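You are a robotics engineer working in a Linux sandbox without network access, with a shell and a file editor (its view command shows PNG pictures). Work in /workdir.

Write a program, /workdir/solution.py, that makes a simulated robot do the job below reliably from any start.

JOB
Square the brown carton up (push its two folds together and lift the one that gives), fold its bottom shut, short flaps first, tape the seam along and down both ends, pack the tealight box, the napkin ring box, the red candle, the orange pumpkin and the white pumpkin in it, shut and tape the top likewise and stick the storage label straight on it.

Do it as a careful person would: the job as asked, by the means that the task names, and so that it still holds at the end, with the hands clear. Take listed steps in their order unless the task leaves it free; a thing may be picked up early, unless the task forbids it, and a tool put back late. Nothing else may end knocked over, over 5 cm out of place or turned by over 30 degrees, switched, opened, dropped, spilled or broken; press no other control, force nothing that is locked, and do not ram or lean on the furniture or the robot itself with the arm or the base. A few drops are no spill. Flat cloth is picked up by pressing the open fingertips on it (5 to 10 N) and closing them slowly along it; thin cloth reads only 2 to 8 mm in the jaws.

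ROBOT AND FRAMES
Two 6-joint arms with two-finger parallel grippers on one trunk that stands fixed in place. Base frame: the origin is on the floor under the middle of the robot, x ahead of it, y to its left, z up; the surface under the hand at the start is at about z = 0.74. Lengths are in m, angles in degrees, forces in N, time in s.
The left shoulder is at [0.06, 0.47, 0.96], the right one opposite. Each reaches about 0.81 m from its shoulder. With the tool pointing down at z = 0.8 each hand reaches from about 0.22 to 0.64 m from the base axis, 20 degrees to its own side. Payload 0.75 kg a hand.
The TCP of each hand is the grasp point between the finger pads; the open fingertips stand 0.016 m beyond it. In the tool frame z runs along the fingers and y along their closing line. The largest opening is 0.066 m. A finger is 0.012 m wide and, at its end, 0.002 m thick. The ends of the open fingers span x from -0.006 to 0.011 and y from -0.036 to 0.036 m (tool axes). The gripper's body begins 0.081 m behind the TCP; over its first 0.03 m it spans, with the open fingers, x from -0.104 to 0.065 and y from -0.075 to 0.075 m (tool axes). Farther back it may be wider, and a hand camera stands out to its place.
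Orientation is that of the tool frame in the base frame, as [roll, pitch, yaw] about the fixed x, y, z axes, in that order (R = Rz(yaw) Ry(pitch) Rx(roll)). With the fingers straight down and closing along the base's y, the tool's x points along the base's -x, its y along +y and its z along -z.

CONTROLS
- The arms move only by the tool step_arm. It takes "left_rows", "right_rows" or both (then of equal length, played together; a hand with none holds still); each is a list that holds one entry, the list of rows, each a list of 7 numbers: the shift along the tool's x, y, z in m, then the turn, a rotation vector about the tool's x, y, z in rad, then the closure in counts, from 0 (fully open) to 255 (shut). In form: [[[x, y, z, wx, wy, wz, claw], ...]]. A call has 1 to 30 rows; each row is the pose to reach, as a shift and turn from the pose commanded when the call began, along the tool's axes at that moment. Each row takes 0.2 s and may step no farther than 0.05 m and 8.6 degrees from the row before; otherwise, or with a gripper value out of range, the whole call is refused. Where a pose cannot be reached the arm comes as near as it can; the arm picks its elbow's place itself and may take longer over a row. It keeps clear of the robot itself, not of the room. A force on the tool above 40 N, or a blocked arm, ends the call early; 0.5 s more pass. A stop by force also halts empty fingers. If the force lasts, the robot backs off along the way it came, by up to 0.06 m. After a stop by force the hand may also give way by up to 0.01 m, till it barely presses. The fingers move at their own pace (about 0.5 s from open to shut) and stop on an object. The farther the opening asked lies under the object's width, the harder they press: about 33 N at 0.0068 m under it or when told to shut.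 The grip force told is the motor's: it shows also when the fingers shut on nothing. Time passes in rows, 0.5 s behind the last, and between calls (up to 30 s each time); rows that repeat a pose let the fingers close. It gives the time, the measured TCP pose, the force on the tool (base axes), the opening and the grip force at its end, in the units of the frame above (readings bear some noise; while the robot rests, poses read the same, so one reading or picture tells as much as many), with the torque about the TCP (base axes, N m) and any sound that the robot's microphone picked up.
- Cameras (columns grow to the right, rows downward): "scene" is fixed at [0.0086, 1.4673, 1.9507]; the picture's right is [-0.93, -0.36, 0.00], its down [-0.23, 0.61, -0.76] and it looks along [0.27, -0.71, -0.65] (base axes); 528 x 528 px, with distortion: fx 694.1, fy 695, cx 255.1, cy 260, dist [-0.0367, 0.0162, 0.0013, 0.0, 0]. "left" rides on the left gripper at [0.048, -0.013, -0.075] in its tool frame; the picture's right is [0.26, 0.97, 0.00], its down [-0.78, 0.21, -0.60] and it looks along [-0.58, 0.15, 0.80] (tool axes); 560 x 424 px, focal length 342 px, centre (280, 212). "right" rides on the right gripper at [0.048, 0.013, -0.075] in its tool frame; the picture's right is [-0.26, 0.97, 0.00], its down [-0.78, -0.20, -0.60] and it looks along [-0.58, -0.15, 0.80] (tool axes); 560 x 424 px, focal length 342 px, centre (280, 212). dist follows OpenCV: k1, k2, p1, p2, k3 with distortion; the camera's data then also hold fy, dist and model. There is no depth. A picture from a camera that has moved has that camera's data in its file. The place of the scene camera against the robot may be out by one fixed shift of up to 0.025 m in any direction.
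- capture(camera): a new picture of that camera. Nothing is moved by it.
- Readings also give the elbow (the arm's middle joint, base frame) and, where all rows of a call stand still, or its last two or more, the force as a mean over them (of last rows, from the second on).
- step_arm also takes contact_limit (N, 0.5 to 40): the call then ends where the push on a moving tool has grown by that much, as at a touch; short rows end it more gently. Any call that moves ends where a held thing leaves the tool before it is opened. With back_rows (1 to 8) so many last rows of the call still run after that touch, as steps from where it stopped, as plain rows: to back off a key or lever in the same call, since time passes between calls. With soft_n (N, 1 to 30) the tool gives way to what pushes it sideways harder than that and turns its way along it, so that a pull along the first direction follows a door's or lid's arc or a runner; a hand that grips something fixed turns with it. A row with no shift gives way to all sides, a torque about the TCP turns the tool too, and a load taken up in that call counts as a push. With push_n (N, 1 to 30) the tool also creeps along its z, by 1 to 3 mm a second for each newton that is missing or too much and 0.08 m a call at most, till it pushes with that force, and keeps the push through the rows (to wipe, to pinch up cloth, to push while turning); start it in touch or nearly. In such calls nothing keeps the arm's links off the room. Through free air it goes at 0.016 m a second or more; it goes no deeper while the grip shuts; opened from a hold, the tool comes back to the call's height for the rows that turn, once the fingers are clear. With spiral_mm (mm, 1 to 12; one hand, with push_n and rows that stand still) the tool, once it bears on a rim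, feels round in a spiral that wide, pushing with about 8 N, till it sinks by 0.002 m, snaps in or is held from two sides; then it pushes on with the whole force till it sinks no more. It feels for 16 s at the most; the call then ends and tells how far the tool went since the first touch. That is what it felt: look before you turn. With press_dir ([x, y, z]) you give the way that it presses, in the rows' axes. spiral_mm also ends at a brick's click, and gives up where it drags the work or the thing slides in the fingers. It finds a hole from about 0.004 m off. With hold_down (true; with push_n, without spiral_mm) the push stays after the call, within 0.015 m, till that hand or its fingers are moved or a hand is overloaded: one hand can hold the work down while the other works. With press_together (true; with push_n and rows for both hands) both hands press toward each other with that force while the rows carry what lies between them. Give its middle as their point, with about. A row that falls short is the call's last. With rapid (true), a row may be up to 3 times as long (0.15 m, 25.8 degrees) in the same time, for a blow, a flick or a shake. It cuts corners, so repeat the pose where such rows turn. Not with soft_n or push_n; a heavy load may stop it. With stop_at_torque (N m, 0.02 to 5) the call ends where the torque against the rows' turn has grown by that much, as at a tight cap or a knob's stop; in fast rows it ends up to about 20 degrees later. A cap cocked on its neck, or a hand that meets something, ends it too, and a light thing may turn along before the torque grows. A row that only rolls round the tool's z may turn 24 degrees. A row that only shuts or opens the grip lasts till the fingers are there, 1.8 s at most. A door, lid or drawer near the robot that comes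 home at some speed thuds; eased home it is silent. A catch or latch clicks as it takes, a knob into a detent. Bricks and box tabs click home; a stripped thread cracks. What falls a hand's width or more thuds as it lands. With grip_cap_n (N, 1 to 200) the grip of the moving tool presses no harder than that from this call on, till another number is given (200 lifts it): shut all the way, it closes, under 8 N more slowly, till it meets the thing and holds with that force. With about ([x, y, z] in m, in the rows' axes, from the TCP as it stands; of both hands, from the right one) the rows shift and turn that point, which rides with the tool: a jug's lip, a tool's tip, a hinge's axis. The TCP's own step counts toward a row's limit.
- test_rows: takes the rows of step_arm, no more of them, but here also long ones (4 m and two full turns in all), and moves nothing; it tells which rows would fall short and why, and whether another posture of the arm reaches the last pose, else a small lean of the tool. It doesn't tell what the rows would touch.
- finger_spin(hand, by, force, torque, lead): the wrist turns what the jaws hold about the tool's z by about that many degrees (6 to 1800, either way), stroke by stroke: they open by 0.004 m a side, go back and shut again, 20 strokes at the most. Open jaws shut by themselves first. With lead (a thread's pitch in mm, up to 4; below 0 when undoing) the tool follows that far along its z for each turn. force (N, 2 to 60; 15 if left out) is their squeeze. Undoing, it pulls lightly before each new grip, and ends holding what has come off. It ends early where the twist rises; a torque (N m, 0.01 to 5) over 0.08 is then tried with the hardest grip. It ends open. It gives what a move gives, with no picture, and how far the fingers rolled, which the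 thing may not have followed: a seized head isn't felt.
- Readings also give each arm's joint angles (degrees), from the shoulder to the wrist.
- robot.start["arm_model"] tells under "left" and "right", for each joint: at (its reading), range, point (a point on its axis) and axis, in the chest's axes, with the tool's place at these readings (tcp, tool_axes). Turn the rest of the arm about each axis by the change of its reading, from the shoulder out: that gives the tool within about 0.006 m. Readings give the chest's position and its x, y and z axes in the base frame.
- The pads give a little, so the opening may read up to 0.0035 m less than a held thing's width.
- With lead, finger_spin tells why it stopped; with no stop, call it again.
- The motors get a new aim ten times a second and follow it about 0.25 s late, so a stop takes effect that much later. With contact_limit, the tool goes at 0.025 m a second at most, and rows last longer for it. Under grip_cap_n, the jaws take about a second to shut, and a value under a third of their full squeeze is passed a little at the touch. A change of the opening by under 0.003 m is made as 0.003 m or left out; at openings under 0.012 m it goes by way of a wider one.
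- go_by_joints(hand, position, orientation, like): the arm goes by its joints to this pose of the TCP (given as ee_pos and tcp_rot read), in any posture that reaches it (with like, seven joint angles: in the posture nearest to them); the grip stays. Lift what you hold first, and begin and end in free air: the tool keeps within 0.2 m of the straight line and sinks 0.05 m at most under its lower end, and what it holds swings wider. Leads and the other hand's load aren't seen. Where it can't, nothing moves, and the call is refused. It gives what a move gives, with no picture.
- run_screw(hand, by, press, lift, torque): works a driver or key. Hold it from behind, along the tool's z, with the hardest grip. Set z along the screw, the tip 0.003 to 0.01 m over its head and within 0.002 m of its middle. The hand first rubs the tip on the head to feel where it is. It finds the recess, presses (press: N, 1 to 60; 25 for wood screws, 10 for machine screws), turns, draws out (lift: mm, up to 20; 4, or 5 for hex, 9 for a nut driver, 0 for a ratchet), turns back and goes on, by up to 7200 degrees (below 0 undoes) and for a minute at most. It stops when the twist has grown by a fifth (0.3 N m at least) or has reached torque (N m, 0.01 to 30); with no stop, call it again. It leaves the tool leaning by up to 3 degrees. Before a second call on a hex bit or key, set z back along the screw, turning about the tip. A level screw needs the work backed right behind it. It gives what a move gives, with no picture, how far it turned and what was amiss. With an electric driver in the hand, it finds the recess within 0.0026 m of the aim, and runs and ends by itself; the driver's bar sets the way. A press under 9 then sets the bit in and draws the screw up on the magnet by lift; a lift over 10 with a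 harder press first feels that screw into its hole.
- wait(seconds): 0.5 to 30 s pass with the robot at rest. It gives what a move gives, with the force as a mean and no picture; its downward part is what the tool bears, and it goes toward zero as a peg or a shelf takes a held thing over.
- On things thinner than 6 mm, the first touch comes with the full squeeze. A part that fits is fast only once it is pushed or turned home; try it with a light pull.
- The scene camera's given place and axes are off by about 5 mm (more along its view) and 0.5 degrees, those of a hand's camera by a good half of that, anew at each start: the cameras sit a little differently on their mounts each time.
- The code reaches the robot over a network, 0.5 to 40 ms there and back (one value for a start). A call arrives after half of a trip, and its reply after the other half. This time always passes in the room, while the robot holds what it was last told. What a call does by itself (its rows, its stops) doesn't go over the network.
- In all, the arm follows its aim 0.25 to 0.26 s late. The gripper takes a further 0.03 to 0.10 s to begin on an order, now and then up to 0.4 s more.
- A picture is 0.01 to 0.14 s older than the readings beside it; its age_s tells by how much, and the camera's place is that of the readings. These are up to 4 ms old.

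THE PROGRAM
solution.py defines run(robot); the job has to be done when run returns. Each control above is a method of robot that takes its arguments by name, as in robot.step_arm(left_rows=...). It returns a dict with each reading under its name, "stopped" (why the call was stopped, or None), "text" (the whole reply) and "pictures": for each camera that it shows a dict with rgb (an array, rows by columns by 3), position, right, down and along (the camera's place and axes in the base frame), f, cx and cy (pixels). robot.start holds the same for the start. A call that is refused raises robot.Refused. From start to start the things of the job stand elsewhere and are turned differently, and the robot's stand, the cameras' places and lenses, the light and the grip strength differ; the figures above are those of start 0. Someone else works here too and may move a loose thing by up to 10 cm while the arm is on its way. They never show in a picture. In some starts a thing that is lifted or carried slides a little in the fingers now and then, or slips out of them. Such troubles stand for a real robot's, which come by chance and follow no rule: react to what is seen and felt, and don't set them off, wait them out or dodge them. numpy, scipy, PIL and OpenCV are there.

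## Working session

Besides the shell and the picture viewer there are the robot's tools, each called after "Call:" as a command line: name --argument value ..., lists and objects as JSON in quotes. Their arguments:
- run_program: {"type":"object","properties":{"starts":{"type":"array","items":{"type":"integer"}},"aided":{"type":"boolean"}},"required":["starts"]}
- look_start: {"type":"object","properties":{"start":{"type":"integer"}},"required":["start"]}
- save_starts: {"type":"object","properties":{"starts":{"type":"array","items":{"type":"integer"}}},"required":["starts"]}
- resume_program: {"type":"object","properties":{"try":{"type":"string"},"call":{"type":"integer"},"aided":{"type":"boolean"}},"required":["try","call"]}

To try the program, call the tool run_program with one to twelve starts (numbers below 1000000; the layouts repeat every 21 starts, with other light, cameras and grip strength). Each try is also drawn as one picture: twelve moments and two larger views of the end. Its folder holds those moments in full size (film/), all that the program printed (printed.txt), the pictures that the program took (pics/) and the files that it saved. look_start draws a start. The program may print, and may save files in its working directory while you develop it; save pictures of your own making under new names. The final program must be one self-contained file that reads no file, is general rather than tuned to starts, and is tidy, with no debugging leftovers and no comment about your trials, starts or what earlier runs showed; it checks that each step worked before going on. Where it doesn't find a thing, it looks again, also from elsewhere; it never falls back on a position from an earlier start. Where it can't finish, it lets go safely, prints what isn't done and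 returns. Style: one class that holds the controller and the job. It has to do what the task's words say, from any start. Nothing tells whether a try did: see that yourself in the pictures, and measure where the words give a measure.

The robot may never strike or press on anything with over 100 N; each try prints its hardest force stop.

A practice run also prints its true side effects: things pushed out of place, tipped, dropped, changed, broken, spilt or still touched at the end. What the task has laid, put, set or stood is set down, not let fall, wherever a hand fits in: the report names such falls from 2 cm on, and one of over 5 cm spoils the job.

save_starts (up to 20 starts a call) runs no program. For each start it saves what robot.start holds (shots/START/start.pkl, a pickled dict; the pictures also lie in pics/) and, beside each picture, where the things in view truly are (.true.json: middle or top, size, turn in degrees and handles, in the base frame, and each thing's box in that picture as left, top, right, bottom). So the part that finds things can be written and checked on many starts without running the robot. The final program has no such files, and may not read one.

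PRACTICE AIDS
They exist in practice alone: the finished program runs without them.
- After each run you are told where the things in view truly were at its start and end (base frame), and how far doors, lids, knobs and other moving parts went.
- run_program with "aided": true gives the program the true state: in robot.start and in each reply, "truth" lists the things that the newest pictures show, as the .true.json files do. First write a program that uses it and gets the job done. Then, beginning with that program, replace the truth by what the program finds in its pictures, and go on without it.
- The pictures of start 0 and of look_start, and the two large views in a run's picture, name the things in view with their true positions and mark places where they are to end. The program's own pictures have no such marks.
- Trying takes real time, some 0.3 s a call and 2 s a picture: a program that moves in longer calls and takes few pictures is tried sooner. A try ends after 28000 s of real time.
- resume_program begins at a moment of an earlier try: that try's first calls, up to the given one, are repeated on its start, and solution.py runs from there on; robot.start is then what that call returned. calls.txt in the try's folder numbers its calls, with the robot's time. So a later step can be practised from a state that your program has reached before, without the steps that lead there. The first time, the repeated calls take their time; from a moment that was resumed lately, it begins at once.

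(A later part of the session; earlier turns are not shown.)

```bash
cd /workdir && cat src/40_carton.py
```

```text
    # ---------------------------------------------------------------- the carton

    def see_carton(self, hands=HANDS, **doubts):
        """Look at the carton from two sides and bring its state up to date."""
        middle = self.carton.frame[:3, 3]
        for bearings in ((-35, 25), (25, -25)):
            views = [self.view_of(hand, middle + 0.02 * Z, bearing, 50, 0.37) for hand, bearing in zip(hands, bearings)]
            carton, quality = self.fit_carton(views, self.carton, **doubts)
            if quality < GOOD_FIT:
                for dx, dy in itertools.product(np.linspace(-0.1, 0.1, 6), repeat=2):
                    moved = carton_at(pose([dx, dy, 0]) @ self.carton.frame, self.carton.skew, self.carton.upper, self.carton.lower)
                    carton, quality = max((carton, quality), self.fit_carton(views, moved, **{**doubts, "shift": 0.015, "yaw": 8}),
                                          key=lambda fit: fit[1])
            carton, quality = self.fit_carton(views, carton, **{**doubts, "shift": 0.003, "yaw": 1})
            self.report_carton(carton, quality, views)
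            if quality > FAIR_FIT:
                self.carton = carton
                return views
        raise Unfinished("the carton is not as it should be")

    def floor(self):
        """Frame on the table under the lower wall of the lying carton."""
        return self.carton.frame @ inverse(lying_carton(np.eye(4), self.carton.skew + 90).frame)

    @staticmethod
    def at_fold(floor, hand, point, lean=0):
        """Pose of a hand at a fold.

        The left bears on it with both fingertips; the right with one, while the other lies on top and sets its height.
        """
        rotation = turn(X, -24 - lean) @ aim(-Z, X) if hand == "left" else turn(X, 12 + lean) @ aim(-Z, Y)
        return floor @ at_tip(point, rotation, FOLD_TIP[hand])

    def plan_folds(self, floor):
        """Where along its folds the hands have most room to take the flat carton: that place, and their plans."""
        def reach_down(hand, along):
            return [self.at_fold(floor, hand, [along, FOLD[hand] - SIDE[hand] * 0.011, height]) for height in (0.1, 0)]

        found = []
        for along in (0, 0.02, -0.02, 0.04, -0.04):
            plans = {hand: self.best(hand, reach_down, [(hand, along * share)], self.room("table", "carton"), FOLD_JAWS[hand])
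                     for hand, share in zip(HANDS, (0.4, 1))}
            if all(plans.values()):
                found.append((min(0.008, *[plan.room for plan in plans.values()]) - abs(along) / 20, plans))
        return max(found, key=lambda entry: entry[0], default=(-1, None))

    def make_room(self):
        """Slide the flat carton a little if there is no room for the fingers beside its folds."""
        floor = self.floor()
        if self.plan_folds(floor)[0] > 0.001:
            return
        outline = block_points([-0.142, FOLD["right"], 0.01], [0.142, FOLD["left"], 0.01], 0.02)
        best = (-np.inf, None)
        for dx, dy, yaw in itertools.product((0, -0.03, 0.03), np.arange(-0.06, 0.061, 0.02), (0, -12, 12)):
            moved = floor @ pose([dx, dy - 0.085, 0], turn(Z, yaw)) @ pose([0, 0.085, 0])
            effort = (np.hypot(dx, dy) + abs(yaw) / 300) / 25
            if (0.008 - effort > best[0] and apply(moved, -0.085 * Y)[0] > self.table_edge + 0.1
                    and clearance(apply(moved, outline), self.room("table", "carton")) > 0.004):
                best = max(best, (self.plan_folds(moved)[0] - effort, moved), key=lambda entry: entry[0])
        if best[0] < self.plan_folds(floor)[0]:
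            return

        def slide(hand, lean):
            spot = np.array([0, -0.085 - 0.14 * SIDE[hand], 0.012])
            jaws = unit(np.cross(apply(inverse(floor), SHOULDER[hand]) - spot, Z))
            touch = at_tip(spot, turn(jaws, -lean) @ aim(-Z, jaws))
            return [pose(0.06 * Z) @ floor @ touch, floor @ touch, best[1] @ touch, pose(0.06 * Z) @ best[1] @ touch]

        paths = {hand: self.begin(hand, slide, [(hand, lean) for lean in (25, 40, 55)], self.room("table", "carton")).path
                 for hand in HANDS}
        for stage, force in ((1, 0), (1, 5), (2, 5), (2, 0), (3, 0)):
            self.move(0.04, pushes={hand: -force * Z for hand in HANDS}, **{hand: paths[hand][stage] for hand in HANDS})
        self.carton = lying_carton(best[1], 2)
        self.see_carton(skew=0, flaps=0)

    def square_up(self):
        """Push the folds together, lift the right one and bend the walls past square, so that they stay so."""
        self.see_carton(flaps=0)
        self.make_room()
        floor = self.floor()
        plans = self.plan_folds(floor)[1]
        if not plans:
            raise Unfinished("the carton's folds are out of reach")
        level = {hand: 0.0 for hand in HANDS}
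        inward = np.clip(floor[1, 3] - 0.02, 0, 0.11)

        def place(hand, y, z, lean=0):
            return self.at_fold(floor, hand, [plans[hand].option[1], y, level[hand] + z], lean)

        def beside(out, *heights):
            return {hand: place(hand, FOLD[hand] - SIDE[hand] * out, z) for hand, z in zip(HANDS, heights)}

        def squeeze(force):
            return {hand: SIDE[hand] * force * floor[:3, 1] for hand in HANDS}

        def bend(force, *stations):
            paths = {hand: [] for hand in HANDS}
            for opening, tilt, corner in stations:
                corner -= np.interp(opening + tilt, [42, 90], [0, inward])
                left = corner * Y + turn(X, tilt) @ [0, 0.24, 0] + Z * min(0.005, tilt / 1000 - 0.003)
                right = corner * Y - turn(X, tilt - opening) @ [0, 0.171, 0] + 0.001 * Z
                paths["left"].append(place("left", *left[1:], tilt / 3))
                paths["right"].append(place("right", *right[1:], min(opening / 6, 7) + tilt * 0.95))
            self.move(0.05, pushes=squeeze(force), **paths)
            off = np.linalg.norm(left - right) - np.linalg.norm((self.tip("left") - self.tip("right")) @ floor[:3, 1:3])
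            self.st(f"bend {off * 1e3:.0f}")
            if force > 2 and abs(off) > 0.014:
                raise Unfinished("the carton's fold " + ("slips from the fingers" if off > 0 else "does not give"))

        for hand in HANDS:
            self.arms[hand].point, self.arms[hand].claw = FOLD_TIP[hand], closure(FOLD_JAWS[hand])
            self.travel(hand, plans[hand].posture)
        self.move(0.08, exact=True, **beside(0.011, 0.017, 0.02))
        self.feel(-Z, 0.04, *HANDS)
        level = {hand: self.tip(hand)[2] - floor[2, 3] for hand in HANDS}
        self.say("level", level); self.st("felt")
        self.move(0.02, **beside(0.011, 0.002, 0.003))
        self.move(0.02, **beside(0.0, 0.002, 0.003))
        self.move(0.01, pushes=squeeze(4), **beside(0.0, -0.003, 0.003))
        self.st("pinch")
        for force, opening in ((4, 9), (8, 9), (12, 9), (12, 13), (9, 20), (6, 30), (4, 42)):
            bend(force, *[(opening, 0, -0.12)] * 2)
        bend(3, (55, 0, -0.12), (62, 10, -0.118), (70, 25, -0.11), (80, 32, -0.1))
        bend(3, (90, 40, -0.09), (105, 48, -0.07), (120, 54, -0.05), (132, 59, -0.034))
        self.pause(7)
        bend(1.5, (125, 50, -0.05), (115, 40, -0.07), (105, 25, -0.09))
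        bend(0.5, (97, 10, -0.1), (88, 8, -0.1))
        self.move(0.05, pushes=squeeze(0), left=self.shifted("left", floor[:3, :3] @ [0, 0.05, 0.07]),
                  right=self.shifted("right", floor[:3, :3] @ [0, -0.08, 0.02]))
        self.claw(1, right=OPEN)
        self.carton = lying_carton(floor @ pose((0.01 - inward) * Y), 88)
        self.see_carton(skew=8, flaps=0)
        if abs(self.carton.skew) > 25:
            raise Unfinished("the carton does not stay square")

    def work_place(self):
        """Where on the table the standing carton is clear of things and within both hands' reach."""
        outline = block_points([-0.09, -0.125, 0.03], [0.09, 0.125, 0.03], 0.02)
        solids = self.room("table", "carton")

        def cost(place):
            x, y, yaw = place
            frame = pose([x, y, TABLE], turn(Z, yaw))
            beyond = [np.linalg.norm(apply(frame, wrist) - SHOULDER[hand]) - 0.575 for hand, wrist in FAR_WRISTS]
            beyond += [1.5 * (0.045 - clearance(apply(frame, outline), solids)), max(self.table_edge + 0.125, 0.35) - x]
            return (np.maximum(beyond, 0) ** 2).sum() + 1e-6 * (yaw - 35) ** 2 + 1e-3 * ((WORK_PLACE - [x, y]) ** 2).sum()

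        x, y, yaw = min(itertools.product(np.arange(0.32, 0.48, 0.01), np.arange(-0.12, 0.14, 0.01), range(23, 50, 3)), key=cost)
        self.say("work place", x, y, yaw, np.sqrt(cost((x, y, yaw))))
        return pose([x, y, TABLE], turn(Z, yaw))

    def tip_carton(self, ends):
        """Clamp the carton by its end walls and set it down in that one of some poses which leaves the hands most room.

        The fingertips meet the walls nearly end on, for only their pads grip card.
        """
        start = self.carton.frame

        def way(end):
            lifted, over = [pose((TABLE + 0.195 - frame[2, 3]) * Z) @ frame for frame in (start, end)]
            return [start, lifted, blend(lifted, over, 0.5), over, pose(0.012 * Z) @ end, pose(-0.001 * Z) @ end]

        def clamp(hand, end, aside, roll, lean):
            wall = inverse(start) @ wall_frame(self.carton, 2 + int(SIDE[hand]))
            touch = wall @ at_tip([CARD / 2, SIDE[hand] * aside, 0], turn(X, roll) @ turn(Y, lean) @ aim(-X, Y))
            return [start @ touch @ pose(-0.025 * Z), *[frame @ touch for frame in way(end)], end @ touch @ pose(-0.025 * Z)]

        def choices(hand, end, aside):
            return hand, clamp, list(itertools.product([hand], [end], [aside], range(-180, 180, 15), (9, -5))), self.room("carton")

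        best, paths = (-np.inf,), {}
        for rank, choice in enumerate(itertools.product(ends, (0.02, 0.035, 0.05))):
            if best[0] < 0.006 - rank / 2000:
                plans = [self.best(*choices(hand, *choice)) for hand in HANDS]
                best = max(best, (min(plan.room if plan else -1 for plan in plans) - rank / 2000, *choice), key=lambda entry: entry[0])
        end, frames = best[1], way(best[1])

        def squeeze(frame, force):
            return {hand: SIDE[hand] * force * frame[:3, 1] for hand in HANDS}

        for hand in HANDS:
            self.arms[hand].point, self.arms[hand].claw = TIP * Z, OPEN
            paths[hand] = self.begin(*choices(hand, *best[1:])).path
        self.settle(*HANDS)
        self.move(0.04, **{hand: paths[hand][1] for hand in HANDS})
        self.press(**squeeze(start, 5.5))
        for stage, frame in enumerate(frames[1:], 2):
            self.st("carry")
            if abs(np.linalg.norm(self.tip("left") - self.tip("right")) - 2 * HALF[1] - CARD) > 0.015:
                raise Unfinished("the carton is not between the hands")
            self.move(0.06, 30, pushes=squeeze(frame, 5.5), **{hand: paths[hand][stage] for hand in HANDS})
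        self.carton.frame = end
        self.press(**squeeze(end, 0))
        self.move(0.05, **{hand: paths[hand][-1] for hand in HANDS})
        self.st("down")

    def stand_up(self):
        """Stand the lying carton at the work place with its bottom up."""
        place = self.work_place()
        self.tip_carton([place @ pose((CREASE[0] + FLAP) * Z, turn(Z, yaw)) for yaw in (0, -3, -6, -9)])

    def lay_down(self):
        """Lay the carton on its side again."""
        self.see_carton(skew=1, flaps=0)
        place = self.work_place() @ pose([-0.035, 0, HALF[0] + CARD / 2])
        self.tip_carton([place @ pose(rotation=turn(Z, yaw) @ turn(Y, -90)) for yaw in (0, -15, -30)])

    def set_upright(self):
        """Take the lying carton by its uppermost flap and set it on its taped bottom."""
        self.see_carton(skew=0, flaps=0)
        start, end = self.carton.frame, self.work_place() @ pose((CREASE[0] + CARD / 2) * Z, turn(Y, 180))
        flap = inverse(start) @ flap_frame(self.carton, 0, 0, -1)
        over = end @ pose([-0.04, 0, -0.06])
        frames = [start, pose(0.03 * Z) @ blend(start, over, 0.25), over, end @ pose([-0.004, 0, -0.008]), end]

        def pinch(along, slant, jaws):
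            grip = flap @ at_tip([0, -along, FLAP - 0.022], turn(X, slant) @ aim(-Z, jaws * X))
            return [start @ grip @ pose(-0.05 * Z), *[frame @ grip for frame in frames], end @ grip @ pose(-0.05 * Z)]

        places = [(0, 30), (0.03, 33), (0.06, 33), (0.1, 45), (0.1, 60)]
        path = self.begin("left", pinch, [(*place, jaws) for place in places for jaws in (-1, 1)], self.room("carton")).path
        self.move(0.06, exact=True, left=path[1])
        self.claw(6, 22, left=SHUT)
        self.st("pinched")
        if self.arms["left"].width < 0.001:
            raise Unfinished("the fingers miss the carton's flap")
        for tool in path[2:-1]:
            self.move(0.06, 30, left=tool)
            self.st("upright")
        self.settle("left")
        self.carton = carton_at(end @ pose(rotation=turn(Y, 180)), lower=(90, 90, 90, 90))
        self.claw(3, 200, left=OPEN)
        self.move(left=path[-1])
        self.see_carton(skew=1)
        self.rest("right")

    def fold_short_flaps(self):
        """Fold both short flaps at once, well past level, so that they stay nearly shut."""
        self.see_carton(skew=6)
        square = carton_at(self.carton.frame @ pose(rotation=turn(Z, self.carton.skew / 2)))
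        first = self.carton.upper[1::2].min()
        angles = [first - 12, *np.linspace(first, 121, 7)]

        def flap(hand, angle):
            return flap_frame(square, 2 + int(SIDE[hand]), angle)

        def fold(hand, flattest):
            path = [at_tip(apply(flap(hand, angle), [np.interp(angle, [60, 110], [0.003, 0.0055]), 0, np.interp(angle, [60, 133], [0.06, 0.045])]),
                           flap(hand, 0)[:3, :3] @ turn(Y, np.interp(angle, [95 - flattest, 60, 90, 133], [flattest, 35, 30, 22])) @ aim(-Z, -Y))
                    for angle in angles]
            return [path[0] @ pose(-0.015 * Z), *path, pose(0.1 * Z) @ path[-1] @ pose(rotation=turn(Y, -15))]

        paths = {}
        for hand in HANDS:
            self.arms[hand].point, self.arms[hand].claw = TIP * Z, OPEN
            paths[hand] = self.begin(hand, fold, [(hand, 82), (hand, 76)]).path
        self.move(0.08, exact=True, **{hand: paths[hand][1] for hand in HANDS})
        for stage, angle in enumerate(angles[1:], 2):
            self.move(0.045, pushes={hand: -min((angle - first) / 9, 4) * flap(hand, angle)[:3, 0] for hand in HANDS},
                      **{hand: paths[hand][stage] for hand in HANDS})
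            self.st(f"short {angle:.0f}")
        self.pause(9)
        self.move(0.08, pushes={hand: 0 * Z for hand in HANDS}, **{hand: paths[hand][-1] for hand in HANDS})
        self.carton = carton_at(square.frame, 0, (0, 78, 0, 78), self.carton.lower)
        self.see_carton(flaps=(3, 10, 3, 10))
        if self.carton.upper[1::2].min() < 65:
            raise Unfinished("the short flaps do not stay down")

    def fold_long_flaps(self):
        """Hold the short flaps down with one hand and fold the long ones over them by pressing on their corners."""
        carton = self.carton

        def wedge(lean):
            return [carton.frame @ at_tip([x, 0, CREASE[1] + z], turn(X, lean) @ turn(Y, tilt) @ aim(-Z, Y))
                    for x, z, tilt in ((-0.03, 0.125, -35), (0.002, 0.06, -18), (0.002, 0.03, -12), (0.002, -0.015, -10))]

        def on_corner(hand, side, skew, angle, above=0.0):
            end, aside = -SIDE[hand], -0.002 * side
            corner = apply(inverse(carton.frame) @ flap_frame(carton, side, angle), FLAP * Z) + [aside, 0.118 * end, above + 0.002]
            return carton.frame @ at_tip(corner, turn(Z, skew) @ turn(X, 18 * end) @ aim(-end * Y, -end * Z), FINGER_BACK * [1, end, 1])

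        def press(hand, side, skew):
            first = carton.upper[side]
            path = [on_corner(hand, side, skew, *stage) for stage in ((first, 0.04), (first,), (60,), (89,), (70,), (55,), (55, 0.035))]
            return [*path, path[-1] @ pose(-0.07 * Z)]

        def prepare(hand, side):
            self.arms[hand].claw, self.arms[hand].point = 250, FINGER_BACK * [1, -SIDE[hand], 1]
            plans[hand] = self.begin(hand, press, [(hand, side, skew) for skew in (0, -15, 15, -30, 30)], self.room("carton"), 0)
            self.move(0.08, exact=True, **{hand: on_corner(*plans[hand].option, carton.upper[side], 0.008)})

        def fold(hand, *angles):
            side = plans[hand].option[1]
            for angle in [angle for angle in angles if angle > carton.upper[side] - 8]:
                short = (self.tool(hand) - self.goal(hand))[2, 3]
                force = np.clip(200 * short - self.arms[hand].push[2], 4, 9) + 3 * (angle > 85) if angle > 30 else 5
                self.move(0.035, pushes={hand: -force * Z}, **{hand: on_corner(*plans[hand].option, angle)})
                carton.upper[side] = angle
                self.st(f"long {angle} {force:.1f}")

        def leave(hand):
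            self.move(0.06, pushes={hand: 0 * Z}, **{hand: plans[hand].path[-4:-2]})
            self.move(**{hand: plans[hand].path[-2:]})

        leans, plans = [(lean,) for lean in (0, 4, -4)], {}
        second = "right" if self.best("right", wedge, leans, ()) else "left"
        first = OTHER[second]
        hold = self.begin(second, wedge, leans).path
        prepare(first, 0)
        self.move(0.08, exact=True, **{second: hold[1:3]})
        self.move(0.04, **{second: hold[3]})
        fold(first, 0, 15, 30, 45)
        self.move(0.08, **{second: hold[2::-1]})
        fold(first, 56, 67, 78, 89)
        prepare(second, 2)
        fold(second, 0, 15, 30, 36)
        leave(first)
        fold(second, 45, 56, 67, 78, 89)
        self.pause(14)
        leave(second)
        for arm in self.arms.values():
            arm.point, arm.claw = TIP * Z, OPEN
        carton.upper[:] = 52, 88, 52, 88
        self.see_carton(skew=1, flaps=(10, 2, 10, 2))
        if self.carton.upper[::2].min() < 35:
            raise Unfinished("the long flaps do not stay folded")
```

```bash
cd /workdir && cat src/50_tape.py src/30_see.py
```

```text
    # ---------------------------------------------------------------- taping

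    @staticmethod
    def gun_lift(place, grip, last, swivel, first):
        """Tool poses that take the gun off the table, rolled on edge first so that its weight cannot twist it in the pads."""
        edge = pose([ROLLER[0], -0.04, -0.029])
        rolled = [place @ edge @ pose(rotation=turn(Z, yaw) @ turn(X, roll)) @ inverse(edge) @ grip
                  for yaw, roll in np.linspace((0, first), (swivel, last), 4)]
        return [*rolled, pose(0.16 * Z) @ rolled[-1]]

    def at_roller(self, y, z, lean=0, pitch=0):
        """Pose of the right hand from which the gun hangs with its roller at a place in the plane of the seam."""
        rotation = turn(Y, pitch) @ turn(X, -lean) @ np.column_stack([-Z, -Y, -X])
        return self.carton.frame @ at_tip([0, y, z], rotation, ROLLER) @ inverse(self.arms["right"].grip)

    def hang_gun(self, grip):
        """Note how the gun sits in the right hand."""
        arm = self.arms["right"]
        arm.grip, arm.load, arm.point = grip, (GUN_MASS, apply(grip, GUN_MIDDLE)), apply(grip, ROLLER)

    def fetch_gun(self):
        """Take the gun by its handle, with a finger slid up against the roll so that the roll backs the grip."""
        arm = self.arms["right"]

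        def lift(*turns):
            return self.gun_lift(place, GUN_GRIP, *turns)[1:]

        def take(last, swivel, first):
            grip = self.things[GUN] @ pose(rotation=turn(X, first)) @ GUN_GRIP
            short, beyond = (pose(far * self.things[GUN][:3, 0]) @ grip for far in (-0.011, 0.007))
            return [short @ pose(-0.07 * Z), short, beyond, *self.gun_lift(self.things[GUN], GUN_GRIP, last, swivel, first)[1:]]

        arm.claw, arm.point = OPEN, TIP * Z
        plan = self.come_to("right", GUN, lambda: self.begin("right", take, GUN_TURNS, self.room(GUN)))
        self.move(0.06, exact=True, right=plan.path[1])
        self.claw(3, 200, right=closure(0.027))
        self.move(0.03, right=plan.path[2])
        place = self.things[GUN]
        if self.gun_place is None:
            self.gun_place = place
        self.grasp("right", GUN, 200)
        self.hang_gun(inverse(GUN_GRIP))
        turns = [turns for turns in GUN_TURNS if turns[2] == plan.option[2]]
        self.move(0.06, 30, right=self.plan("right", lift, turns, self.room("table"), arm.width, onward=True).path)
        self.report_gun()

    def return_gun(self):
        arm = self.arms["right"]

        def lay(*turns):
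            return self.gun_lift(pose(0.001 * Z) @ self.gun_place, inverse(arm.grip), *turns)[::-1]

        path = self.begin("right", lay, GUN_TURNS, self.room("table"), arm.width).path
        self.move(0.08, exact=True, right=blend(*path[:2], 0.9))
        self.report_gun()
        self.move(0.04, 30, right=path[1:])
        self.release("right", 0.03)
        self.move(0.05, right=self.shifted("right", -0.008 * self.gun_place[:3, 0]))
        arm.claw = OPEN
        self.move(right=self.goal("right") @ pose(-0.07 * Z))
        self.gun_place = None

    def measure_gun(self):
        """Show the gun to the left camera, to learn just how it hangs in the right hand; tell whether it hangs well."""
        self.rest("right")
        tool, grip = self.tool("right"), self.arms["right"].grip
        views = [self.view_of("left", apply(tool @ grip, 0.1 * X), bearing, 15, 0.33) for bearing in (-25, 15)]
        fits = []
        for twist in (0, 12, -12, 24, 36, 48, 60):
            fits.append(self.fit_thing(GUN, views, tool @ pose(rotation=turn(Y, -twist)) @ grip, (0.006, 0.002, 0.005, 0.03, 0.07, 0.02)))
            frame, quality = max(fits, key=lambda fit: fit[1])
            if quality > GOOD_FIT:
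                break
        self.report_gun(frame, quality, views)
        if quality > 0.15:
            self.hang_gun(inverse(self.tool("right")) @ frame)
        return quality > 0.25 and np.less(gap(frame @ GUN_GRIP, tool), (0.015, 10)).all()

    def ready_gun(self):
        """Have the gun hang well in the right hand, putting it down and taking it anew if it does not."""
        for _ in range(3):
            if not self.arms["right"].holds:
                self.fetch_gun()
            if self.measure_gun():
                return
            self.return_gun()
        raise Unfinished("the tape gun does not hang as it should")

    def tape_seam(self):
        """Lay the tape up one end, along the seam and down the other end, while the left hand holds the flaps shut.

        At the ends the gun lies as flat as there is room for, since a press across it would pry it from the pads.
        """
        self.ready_gun()
        self.see_carton(("left", "left"), skew=0.5, flaps=(5, 1, 5, 1))
        box = self.carton.frame
        over, beside = TOP + ROLLER_RADIUS + 0.01, END + ROLLER_RADIUS

        def up(flattest):
            leans = -np.minimum(np.interp(box[2, 3] + END_SPOTS - TABLE, [0.072, 0.095], [64, 76]), flattest)
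            return [self.at_roller(-beside - 0.04, 0.06, leans[0]), self.at_roller(-beside - 0.012, END_SPOTS[0], leans[0]),
                    *[self.at_roller(-beside, z, lean) for z, lean in zip(END_SPOTS, leans)],
                    self.at_roller(-beside - 0.012, over, leans[-1]), self.at_roller(-beside, over)]

        def roll(high, fall, pitch):
            return [*first, self.at_roller(0, over - 0.01), self.at_roller(SEAM[1], over), self.at_roller(beside + 0.015, over, 25),
                    self.at_roller(beside + 0.012, TOP, high, pitch),
                    *[self.at_roller(beside, z, lean, pitch) for z, lean in zip(END_SPOTS[::-1], np.linspace(high, high - fall, 3))]]

        def bear(x, y, bearing, lean):
            return [box @ at_tip([x, y, TOP + z], turn(Z, bearing) @ turn(Y, lean) @ aim(-Z, -Y)) for z in (0.072 if x == 0 else 0.03, 0.005)]

        def hold(path):
            self.move(exact=True, left=path[0])
            self.move(0.03, left=path[1])
            self.press(left=-10 * Z)
            self.st("hold")
            if abs(self.tip("left")[2] - box[2, 3] - TOP - 0.004) > 0.008:
                raise Unfinished("the flaps do not close under the left hand")

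        solids = self.room("carton", "table")
        first = self.plan("right", up, [(76,), (65,), (45,), (0,)], solids, 0.022).path
        path = self.begin("right", roll, list(itertools.product((80, 76, 70, 62, 54, 46), (0, 5, 10, 15, 20), (0, 15))), solids, 0.022).path
        self.arms["left"].claw, self.arms["left"].point = OPEN, TIP * Z
        hold(self.begin("left", bear, [(0, 0.06, 90, lean) for lean in (40, 30, 50)]).path)
        if self.bare[:4].any():
            self.move(0.06, exact=True, right=path[1])
            self.tape_end(path[2:5], box[:3, 1])
        self.move(0.05, 30, right=path[5:7])
        self.lay_tape(SEAM[0], -0.01)
        swept = sum([self.arm_solids("right", q) for q in self.follow("right", self.arms["right"].goal, path[7:])[::3]], [])
        self.move(0.06, pushes={"left": 0 * Z}, left=self.shifted("left", 0.025 * Z))
        self.arms["left"].claw = closure(0.03)
        hold(self.plan("left", bear, list(itertools.product([0.06], (0.05, 0.08), (45, 30, 15), (50, 60))), swept, 0.03, onward=True).path)
        self.lay_tape(-0.01, SEAM[1])
        self.move(0.05, pushes={"right": 0 * Z}, right=[path[8]] * 2)
        if self.bare[-4:].any():
            self.move(0.05, 30, right=path[9:11])
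            self.tape_end(path[11:], -box[:3, 1])
            self.move(0.04, right=self.shifted("right", 0.012 * box[:3, 1]))
        self.move(0.06, pushes={"left": 0 * Z}, left=self.shifted("left", 0.05 * Z))
        self.carton.upper[:], self.taped = 90, True
        self.st("off", "")
        self.draw_in_gun()
        self.report_gun()

    def tape_shade(self, view, spot, facing):
        """How much yellower than the card beside it a spot of the seam shows in a view; not a number where it does not show."""
        box, shades = self.carton.frame, []
        for across in ((-0.015, -0.008, 0.008, 0.015), (-0.05, -0.038, 0.038, 0.05)):
            points = apply(box, [spot + x * X + far * np.cross(X, facing) for x in across for far in (-0.003, 0, 0.003)])
            pixels = project(view, points)[0].T[::-1]
            shown = ndimage.map_coordinates(view.clear, pixels, order=0) & (unit(view.frame[:3, 3] - points) @ box[:3, :3] @ facing > 0.3)
            green, blue = (ndimage.map_coordinates(view.rgb[..., k] + 6.0, pixels[:, shown], order=1) for k in (1, 2))
            shades.append(np.median(np.log(green / blue)) if shown.sum() > 3 else np.nan)
        return shades[0] - shades[1]

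    def bare_spots(self):
        """Look along the seam and at both ends; tell for each spot of the tape's way whether it is bare."""
        views = self.see_carton(skew=0.5, flaps=(4, 0, 4, 0))
        for hand, bearing in zip(HANDS, (0, 55)):
            views.append(self.view_of(hand, apply(self.carton.frame, [0, -SIDE[hand] * END, 0.04]), bearing, 42, 0.27))
        shades = np.array([[self.tape_shade(view, *spot) for spot in TAPE_SPOTS] for view in views])
        for row in shades: self.say("tape", " ".join("  ." if np.isnan(x) else "%3d" % (100 * x) for x in row))
        return np.fmax.reduce(shades) < 0.15

    def check_tape(self):
        """See that the flaps stay shut and that the tape runs along the seam and down both ends."""
        self.taped = False
        self.bare = self.bare_spots()
        if self.carton.upper.min() < 80 or self.bare[1:-1].any() or (self.bare.any() and self.troubles < 2):
            raise Unfinished("the tape does not cover the seam and both ends")
        self.bare[:] = True

    def draw_in_gun(self):
        """Tuck the gun in with wrist and elbow, where there is room for that, so that the shoulder can raise it."""
        arm = self.arms["right"]
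        if not self.stalls("right", arm.goal):
            return
        self.rest("left")
        bearing, reach, _, *wrist = np.degrees(arm.goal)

        def tucked(bearing, reach, bend):
            return np.radians([bearing, reach, bend, 85, -102, np.clip(reach + bend - 258, -168, -120)])

        def strain(choice):
            q = tucked(choice[0], reach, choice[1])
            return (max(weight_torques("right", q, arm.load)[1], MOST_LIFT - 0.3) + (abs(choice[0] - bearing) + choice[1]) / 1000
                    + 50 * max(0, 0.02 - self.margin("right", q, self.room(), arm.width)))

        free, bend = min(itertools.product(np.linspace(bearing, 0, 10), range(20, 90, 4)), key=strain)
        self.say("tuck", bearing, reach, free, bend, strain((free, bend)))
        self.swing(right=[np.radians([bearing, reach, 20, *wrist]), tucked(bearing, reach, 20), tucked(free, reach, 20),
                          tucked(free, reach, bend), tucked(free, 15, bend + 45)])

    def tape_end(self, stations, inward):
        """Press the tape onto an end wall spot by spot, harder and harder till it is heard to take or the jaws give."""
        arm = self.arms["right"]
        for tool in stations:
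            self.heard, width = "", arm.width
            self.move(0.04, 30, right=pose(-self.roller_miss(0.03)[2] * Z) @ tool)
            for force in np.arange(2.0, 6.1, 0.5):
                if "rip" in self.heard or arm.width > width + 0.001:
                    break
                self.press(right=force * inward)
                self.report_gun(tag=force)
            self.press(right=0 * inward)

    def roller_miss(self, most):
        """How far the roller is from where it is meant to be, in the carton's axes."""
        miss = (self.tip("right") - apply(self.goal("right"), self.arms["right"].point)) @ self.carton.frame[:3, :3]
        if np.linalg.norm(miss) > most:
            raise Unfinished("the roller runs off its way")
        return miss

    def set_roller(self, y):
        """Set the roller lightly on the seam; the touch teaches just how low it hangs in the hand."""
        arm = self.arms["right"]
        if arm.push.any():
            self.move(0.05, pushes={"right": 0 * Z}, right=[self.shifted("right", 0.008 * Z)] * 2)
        self.move(0.05, exact=True, right=self.at_roller(y, TOP + ROLLER_RADIUS + 0.01))
        self.move(0.02, pushes={"right": -3.7 * Z}, right=[self.at_roller(y, TOP + ROLLER_RADIUS)] * 3)
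        self.report_gun(tag="set")
        tool = self.tool("right")
        self.hang_gun(inverse(tool) @ pose(-(0.001 + self.roller_miss(0.02)[2]) * Z) @ tool @ arm.grip)

    def lay_tape(self, start, end):
        """Roll the tape on along a stretch of the seam, and again harder unless it was heard coming off the roll all the way."""
        for harder in (1, 1.25):
            self.heard = ""
            if harder > 1 or not self.arms["right"].push.any():
                self.set_roller(start)
            if self.roll_along(start, end, harder * TOP_PRESS) < 0.045 or not self.bare[3:-3].any():
                return
        raise Unfinished("no tape comes off the roll")

    def roll_along(self, start, end, press):
        """Roll along the seam, pulling as hard as the roller drags; gives the longest stretch without a sound of tape."""
        rips, pull = [start], 0.5
        for y in [*np.arange(start, end, 0.006), *[end] * 3]:
            self.move(0.04, pushes={"right": self.carton.frame[:3, :3] @ [0, pull, -press]},
                      right=[self.at_roller(y, TOP + ROLLER_RADIUS)] * 2)
            if abs(y) > 0.1: self.report_gun(tag=round(pull, 1))
            ahead = self.roller_miss(0.025)[1]
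            pull = np.clip(pull - 100 * ahead, 0, 2)
            if "rip" in self.heard:
                rips.append(y + ahead)
            self.heard = ""
            if y + ahead > end - 0.0015 or rips[-1] > SEAM[1] - 0.015:
                break
        self.say("rips", (np.sort(rips) * 1e3).round())
        return np.diff([*rips, end]).max()

    # ---------------------------------------------------------------- finding things

    @staticmethod
    def top_view(views, frame, half, step, layer=None):
        """What the views show on a frame's xy plane, averaged: rows along y, columns along x.

        It is their log colour, or else a layer, such as how much each pixel is of a kind of colour.
        """
        xs, ys = np.meshgrid(np.arange(-half[0], half[0] + step / 2, step), np.arange(-half[1], half[1] + step / 2, step))
        points = apply(frame, np.stack([xs, ys, np.zeros_like(xs)], -1))
        total, weights = 0, 1e-9
        for view in views:
            pixels, depth = project(view, points)
            pixels = np.clip(pixels, -9, 2000).astype(np.float32)
            inside = np.minimum(cv2.distanceTransform(np.pad(view.clear, 1).astype(np.uint8), cv2.DIST_L2, 3), 30)
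            rays = points - view.frame[:3, 3]
            sharpness = np.abs(rays @ frame[:3, 2]) / np.linalg.norm(rays, axis=-1) ** 2
            weight = (cv2.remap(inside[1:-1, 1:-1], pixels, None, cv2.INTER_LINEAR) * (depth > 0) * sharpness ** 4)[..., None]
            values = (layer(view) if layer else np.log(view.rgb + 6.0)).astype(np.float32)
            total = total + weight * np.atleast_3d(cv2.remap(values, pixels, None, cv2.INTER_LINEAR, borderMode=cv2.BORDER_REPLICATE))
            weights = weights + weight
        return (total / weights).astype(np.float32), points

    def balance_colours(self, views):
        """Note how each camera renders the table, against which all colours are judged."""
        for hand, arm in self.arms.items():
            above = self.top_view([view for view in views if view.hand == hand], pose([0.5, 0, TABLE]), (0.2, 0.5), 0.004)[0]
            arm.wood = np.median(above[above[..., 0] > 1], axis=0)

    def tint(self, view, *colours):
        """How surely each pixel has one of these colours."""
        if view.tints is None:
            red, green, blue = np.moveaxis(np.log(cv2.GaussianBlur(view.rgb + 6.0, (0, 0), 0.7)) - self.arms[view.hand].wood, -1, 0)
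            fits = {}
            for name, samples in COLOURS.items():
                distance = [(red - green - r) ** 2 + (blue - green - b) ** 2 + (green - np.clip(green, dark, light)) ** 2
                            for r, b, dark, light in samples]
                fits[name] = np.exp(-np.min(distance, axis=0) / 0.015) + 1e-30
            total = sum(fits.values())
            view.tints = {name: (fit / total).astype(np.float32) for name, fit in fits.items()}
        return sum(view.tints[colour] for colour in colours)

    def spot(self, name, views, near=None, within=0):
        """Roughly where a thing lies: where the view from above best matches its coloured parts."""
        parts = SHAPES[name]
        level = TABLE + REST_HEIGHT[name]
        frame, half = (pose([0.52, 0, level]), (0.4, 0.68)) if near is None else (pose([*near[:2, 3], level]), (within + 0.2,) * 2)
        step, size = 0.003, int(max(np.abs(points).max() for _, points in parts) / 0.003) + 16
        layers = {}
        for colours in {colours for colours, _ in parts}:
            layers[colours], places = self.top_view(views, frame, half, step, lambda view: self.tint(view, *colours))
        allowed = places[..., 0] > self.table_edge - 0.03
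        for other, place in self.things.items():
            if other != name:
                middle = apply(place, SHAPES[other][-1][1].mean(0))
                allowed &= np.linalg.norm((places - middle)[..., :2], axis=-1) > (0.03 if other in ITEMS else 0.08)
        if name in ITEMS:
            allowed &= np.linalg.norm(places - SHOULDER["left"], axis=-1) < 0.86
        if near is not None:
            allowed &= np.linalg.norm(places - frame[:3, 3], axis=-1) < within
        best = (-np.inf, None)
        for yaw in [0] if name in ROUND else range(-90, 90, 5):
            score = 0
            for colours, layer in layers.items():
                shape = np.zeros((2 * size + 1,) * 2, np.float32)
                for points in [points for wanted, points in parts if wanted == colours]:
                    outline = (points @ turn(Z, -yaw))[:, :2] / step + size
                    cv2.fillConvexPoly(shape, cv2.convexHull(np.round(outline).astype(np.int32)), 1)
                rim = cv2.dilate(shape, np.ones((17, 17))) - cv2.dilate(shape, np.ones((3, 3)))
                score = score + cv2.filter2D(layer, -1, shape / shape.sum() - (1 + (colours == ("white",))) * rim / rim.sum())
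            score = np.where(allowed, score, -1)
            if score.max() > best[0]:
                best = (score.max(), pose(places[np.unravel_index(score.argmax(), score.shape)], turn(Z, yaw)))
        return best[1], best[0]

    def edge_profiles(self, view, pixels, normals, colours):
        """How clearly an edge crosses each of the short lines that run through pixels along their normals."""
        lines = (pixels[:, None] + np.arange(-SEARCH, SEARCH + 1)[:, None] * normals[:, None]).astype(np.float32)

        def read(layer, aside=0):
            shift = (aside * normals[:, None, ::-1] * [1, -1]).astype(np.float32)
            return cv2.remap(layer.astype(np.float32), lines + shift, None, cv2.INTER_LINEAR)

        picture = np.log(cv2.GaussianBlur(view.rgb + 15.0, (0, 0), 0.8))
        slopes = np.array([np.gradient(read(picture, aside), axis=1) for aside in (-4, -2, 0, 2, 4)])
        slope = np.linalg.norm(slopes.mean(0), axis=-1)
        strength = np.tanh(np.maximum(slope - np.linalg.norm(slopes.std(0), axis=-1) - 0.006, 0) / 0.04)
        strength *= slope >= ndimage.maximum_filter1d(slope, 3)
        if colours:
            tint = read(self.tint(view, *colours))
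            strength *= 0.3 + 0.7 * np.clip(np.roll(tint, 3, axis=1) - np.roll(tint, -3, axis=1), 0, 1)
        return strength, read(cv2.erode(np.pad(view.clear[1:-1, 1:-1], 1).astype(np.uint8), np.ones((9, 9)))) > 0.99

    def fit_edges(self, views, vertices, outlines, spread):
        """Values, expected within their spread of zero, that lay a model's edges on the edges in the views.

        vertices(values) gives the model's points, outlines(view, values) its edges in a view.
        Also tells what share of the edges was found.
        """
        free = np.diag(spread)[np.array(spread) > 0]
        x = np.zeros(len(free))
        for scale in (1.0, 0.5, 0.2):
            moved = np.array([vertices((x + step) @ free) for step in np.vstack([0 * x, 0.01 * np.eye(len(x))])])
            found = []
            for view in views:
                for lines, shares, colours in outlines(view, x @ free):
                    start, way = moved[:, lines[:, 0]], moved[:, lines[:, 1]] - moved[:, lines[:, 0]]
                    pixels, depth = project(view, start + shares * way)
                    ahead = project(view, start[0] + (shares + 0.01) * way[0])[0]
                    normals = unit((ahead - pixels[0])[:, ::-1] * [1, -1] + 1e-9)
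                    inside = (depth[0] > 0.05) & (np.abs(pixels[0] - view.centre) < view.centre).all(1)
                    if inside.any():
                        found.append((((pixels[1:] - pixels[0]) * normals).sum(-1).T[inside] / 0.01,
                                      *self.edge_profiles(view, pixels[0, inside], normals[inside], colours)))
            if not found:
                return x @ free, 0.0
            slopes, strength, clear = map(np.vstack, zip(*found))
            rows, mean, scatter = np.arange(len(slopes)), 0 * x, np.eye(len(x)) * scale ** 2
            for blur in np.geomspace(1 + 5 * scale, 1.2, 9):
                reach = np.arange(-int(2.5 * blur), int(2.5 * blur) + 1)
                nearby = np.max([np.roll(strength, k, axis=1) * np.exp(-0.5 * (k / blur) ** 2) for k in reach], axis=0)
                nearby = np.where(clear, nearby, 0.3)
                nearby[:, [0, -1]] = 0
                trials = self.dice.multivariate_normal(mean, scatter, 700)
                at = np.clip(np.round(trials @ slopes.T).astype(int) + SEARCH, 0, 2 * SEARCH)
                best = np.argsort(((x + trials) ** 2).sum(1) * 0.002 - nearby[rows, at].mean(1))[:30]
                mean, scatter = trials[best].mean(0), 1.3 * np.cov(trials[best].T) + 0.05 * scatter
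            x = x + mean
        seen = clear[rows, at[best[0]]]
        return x @ free, nearby[rows, at[best[0]]][seen].sum() / (seen.sum() + 5)

    def fit_thing(self, name, views, frame, spread=(0.006, 0.006, 0.0015, 0, 0, 0.08)):
        """Shift and turn a thing's frame till its outline fits the views; also tell how well it does."""
        def placed(values):
            return frame @ small_motion(values[:3], values[3:] * (name not in ROUND))

        def vertices(values):
            return apply(placed(values), np.vstack([points for _, points in SHAPES[name]]))

        def outlines(view, values):
            first, points = 0, vertices(values)
            for colours, part in SHAPES[name]:
                pixels = project(view, points[first:first + len(part)])[0].astype(np.float32)
                ring = first + cv2.convexHull(pixels, returnPoints=False)[:, 0]
                first += len(part)
                yield *along_lines(points, np.column_stack([ring, np.roll(ring, -1)]), 0.004), colours

        values, quality = self.fit_edges(views, vertices, outlines, spread)
        return placed(values), quality

    def fit_carton(self, views, carton, shift=0.012, yaw=4, skew=3, flaps=5):
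        """Adjust a state of the carton to the views, by about these amounts; also tell how well it fits."""
        def changed(values):
            frame = pose(carton.frame[:3, 3] + values[:3], turn(Z, values[3]) @ carton.frame[:3, :3])
            return carton_at(frame, carton.skew + values[4], carton.upper + values[5:], carton.lower)

        def vertices(values):
            return np.vstack([apply(frame, corners(-half, half)) for frame, half in carton_solids(changed(values))])

        def outlines(view, values):
            points = vertices(values)
            lines, shares = along_lines(points, np.vstack([BLOCK_EDGES + k for k in range(0, len(points), 8)]), 0.012)
            spots = points[lines[:, 0]] * (1 - shares) + points[lines[:, 1]] * shares
            shown = ~hidden(view.frame[:3, 3], spots, carton_solids(changed(values)))
            yield lines[shown], shares[shown], None

        values, quality = self.fit_edges(views, vertices, outlines, [shift, shift, 0.002, yaw, skew, *np.ones(4) * flaps])
        return changed(values), quality

    def find_table_edge(self, views):
        """The x at which the table begins."""
        wood, places = self.top_view(views, pose([0.28, 0, TABLE]), (0.14, 0.55), 0.003, lambda view: self.tint(view, "wood"))
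        share = wood[..., 0].mean(0)
        return places[0, np.cumsum(share - 0.55).argmin(), 0]

    def spot_flat_carton(self, views):
        """Roughly the frame of the flat carton's lower long wall, by its outline and the slots between its flaps."""
        picture, places = self.top_view(views, pose([0.45, 0.0, TABLE + 0.012]), (0.38, 0.56), 0.002)
        picture = cv2.GaussianBlur(picture, (0, 0), 0.8)
        slopes = np.stack([cv2.Sobel(picture, -1, 1, 0), cv2.Sobel(picture, -1, 0, 1)], -1)
        xs, ys = np.meshgrid(*[np.arange(-0.29, 0.291, 0.002)] * 2)
        best = (-np.inf, None)
        for yaw in range(-40, 41):
            axes = turn(Z, yaw)[:2, :2]
            x, y = np.moveaxis(np.stack([xs, ys], -1) @ axes, -1, 0)
            x, y = np.abs(x), y - 0.085
            ends = (np.abs(x - 0.14) < 0.004) & (np.abs(y + 0.085) < 0.205)
            folds = (x < 0.14) & ((np.abs(np.abs(y + 0.085) - 0.205) < 0.004) | (np.abs(y + 0.05) < 0.006) & (x > 0.055))
            score = sum(cv2.filter2D(np.tanh(np.linalg.norm(slopes @ axis, axis=-1) / 0.4), -1, lines.astype(float))
                        for axis, lines in zip(axes.T, (ends, folds)))
            if score.max() > best[0]:
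                place = places[np.unravel_index(score.argmax(), score.shape)]
                best = (score.max(), pose([*place[:2], TABLE], turn(Z, yaw)) @ pose([0, 0.085, 0]))
        return best[1]
```

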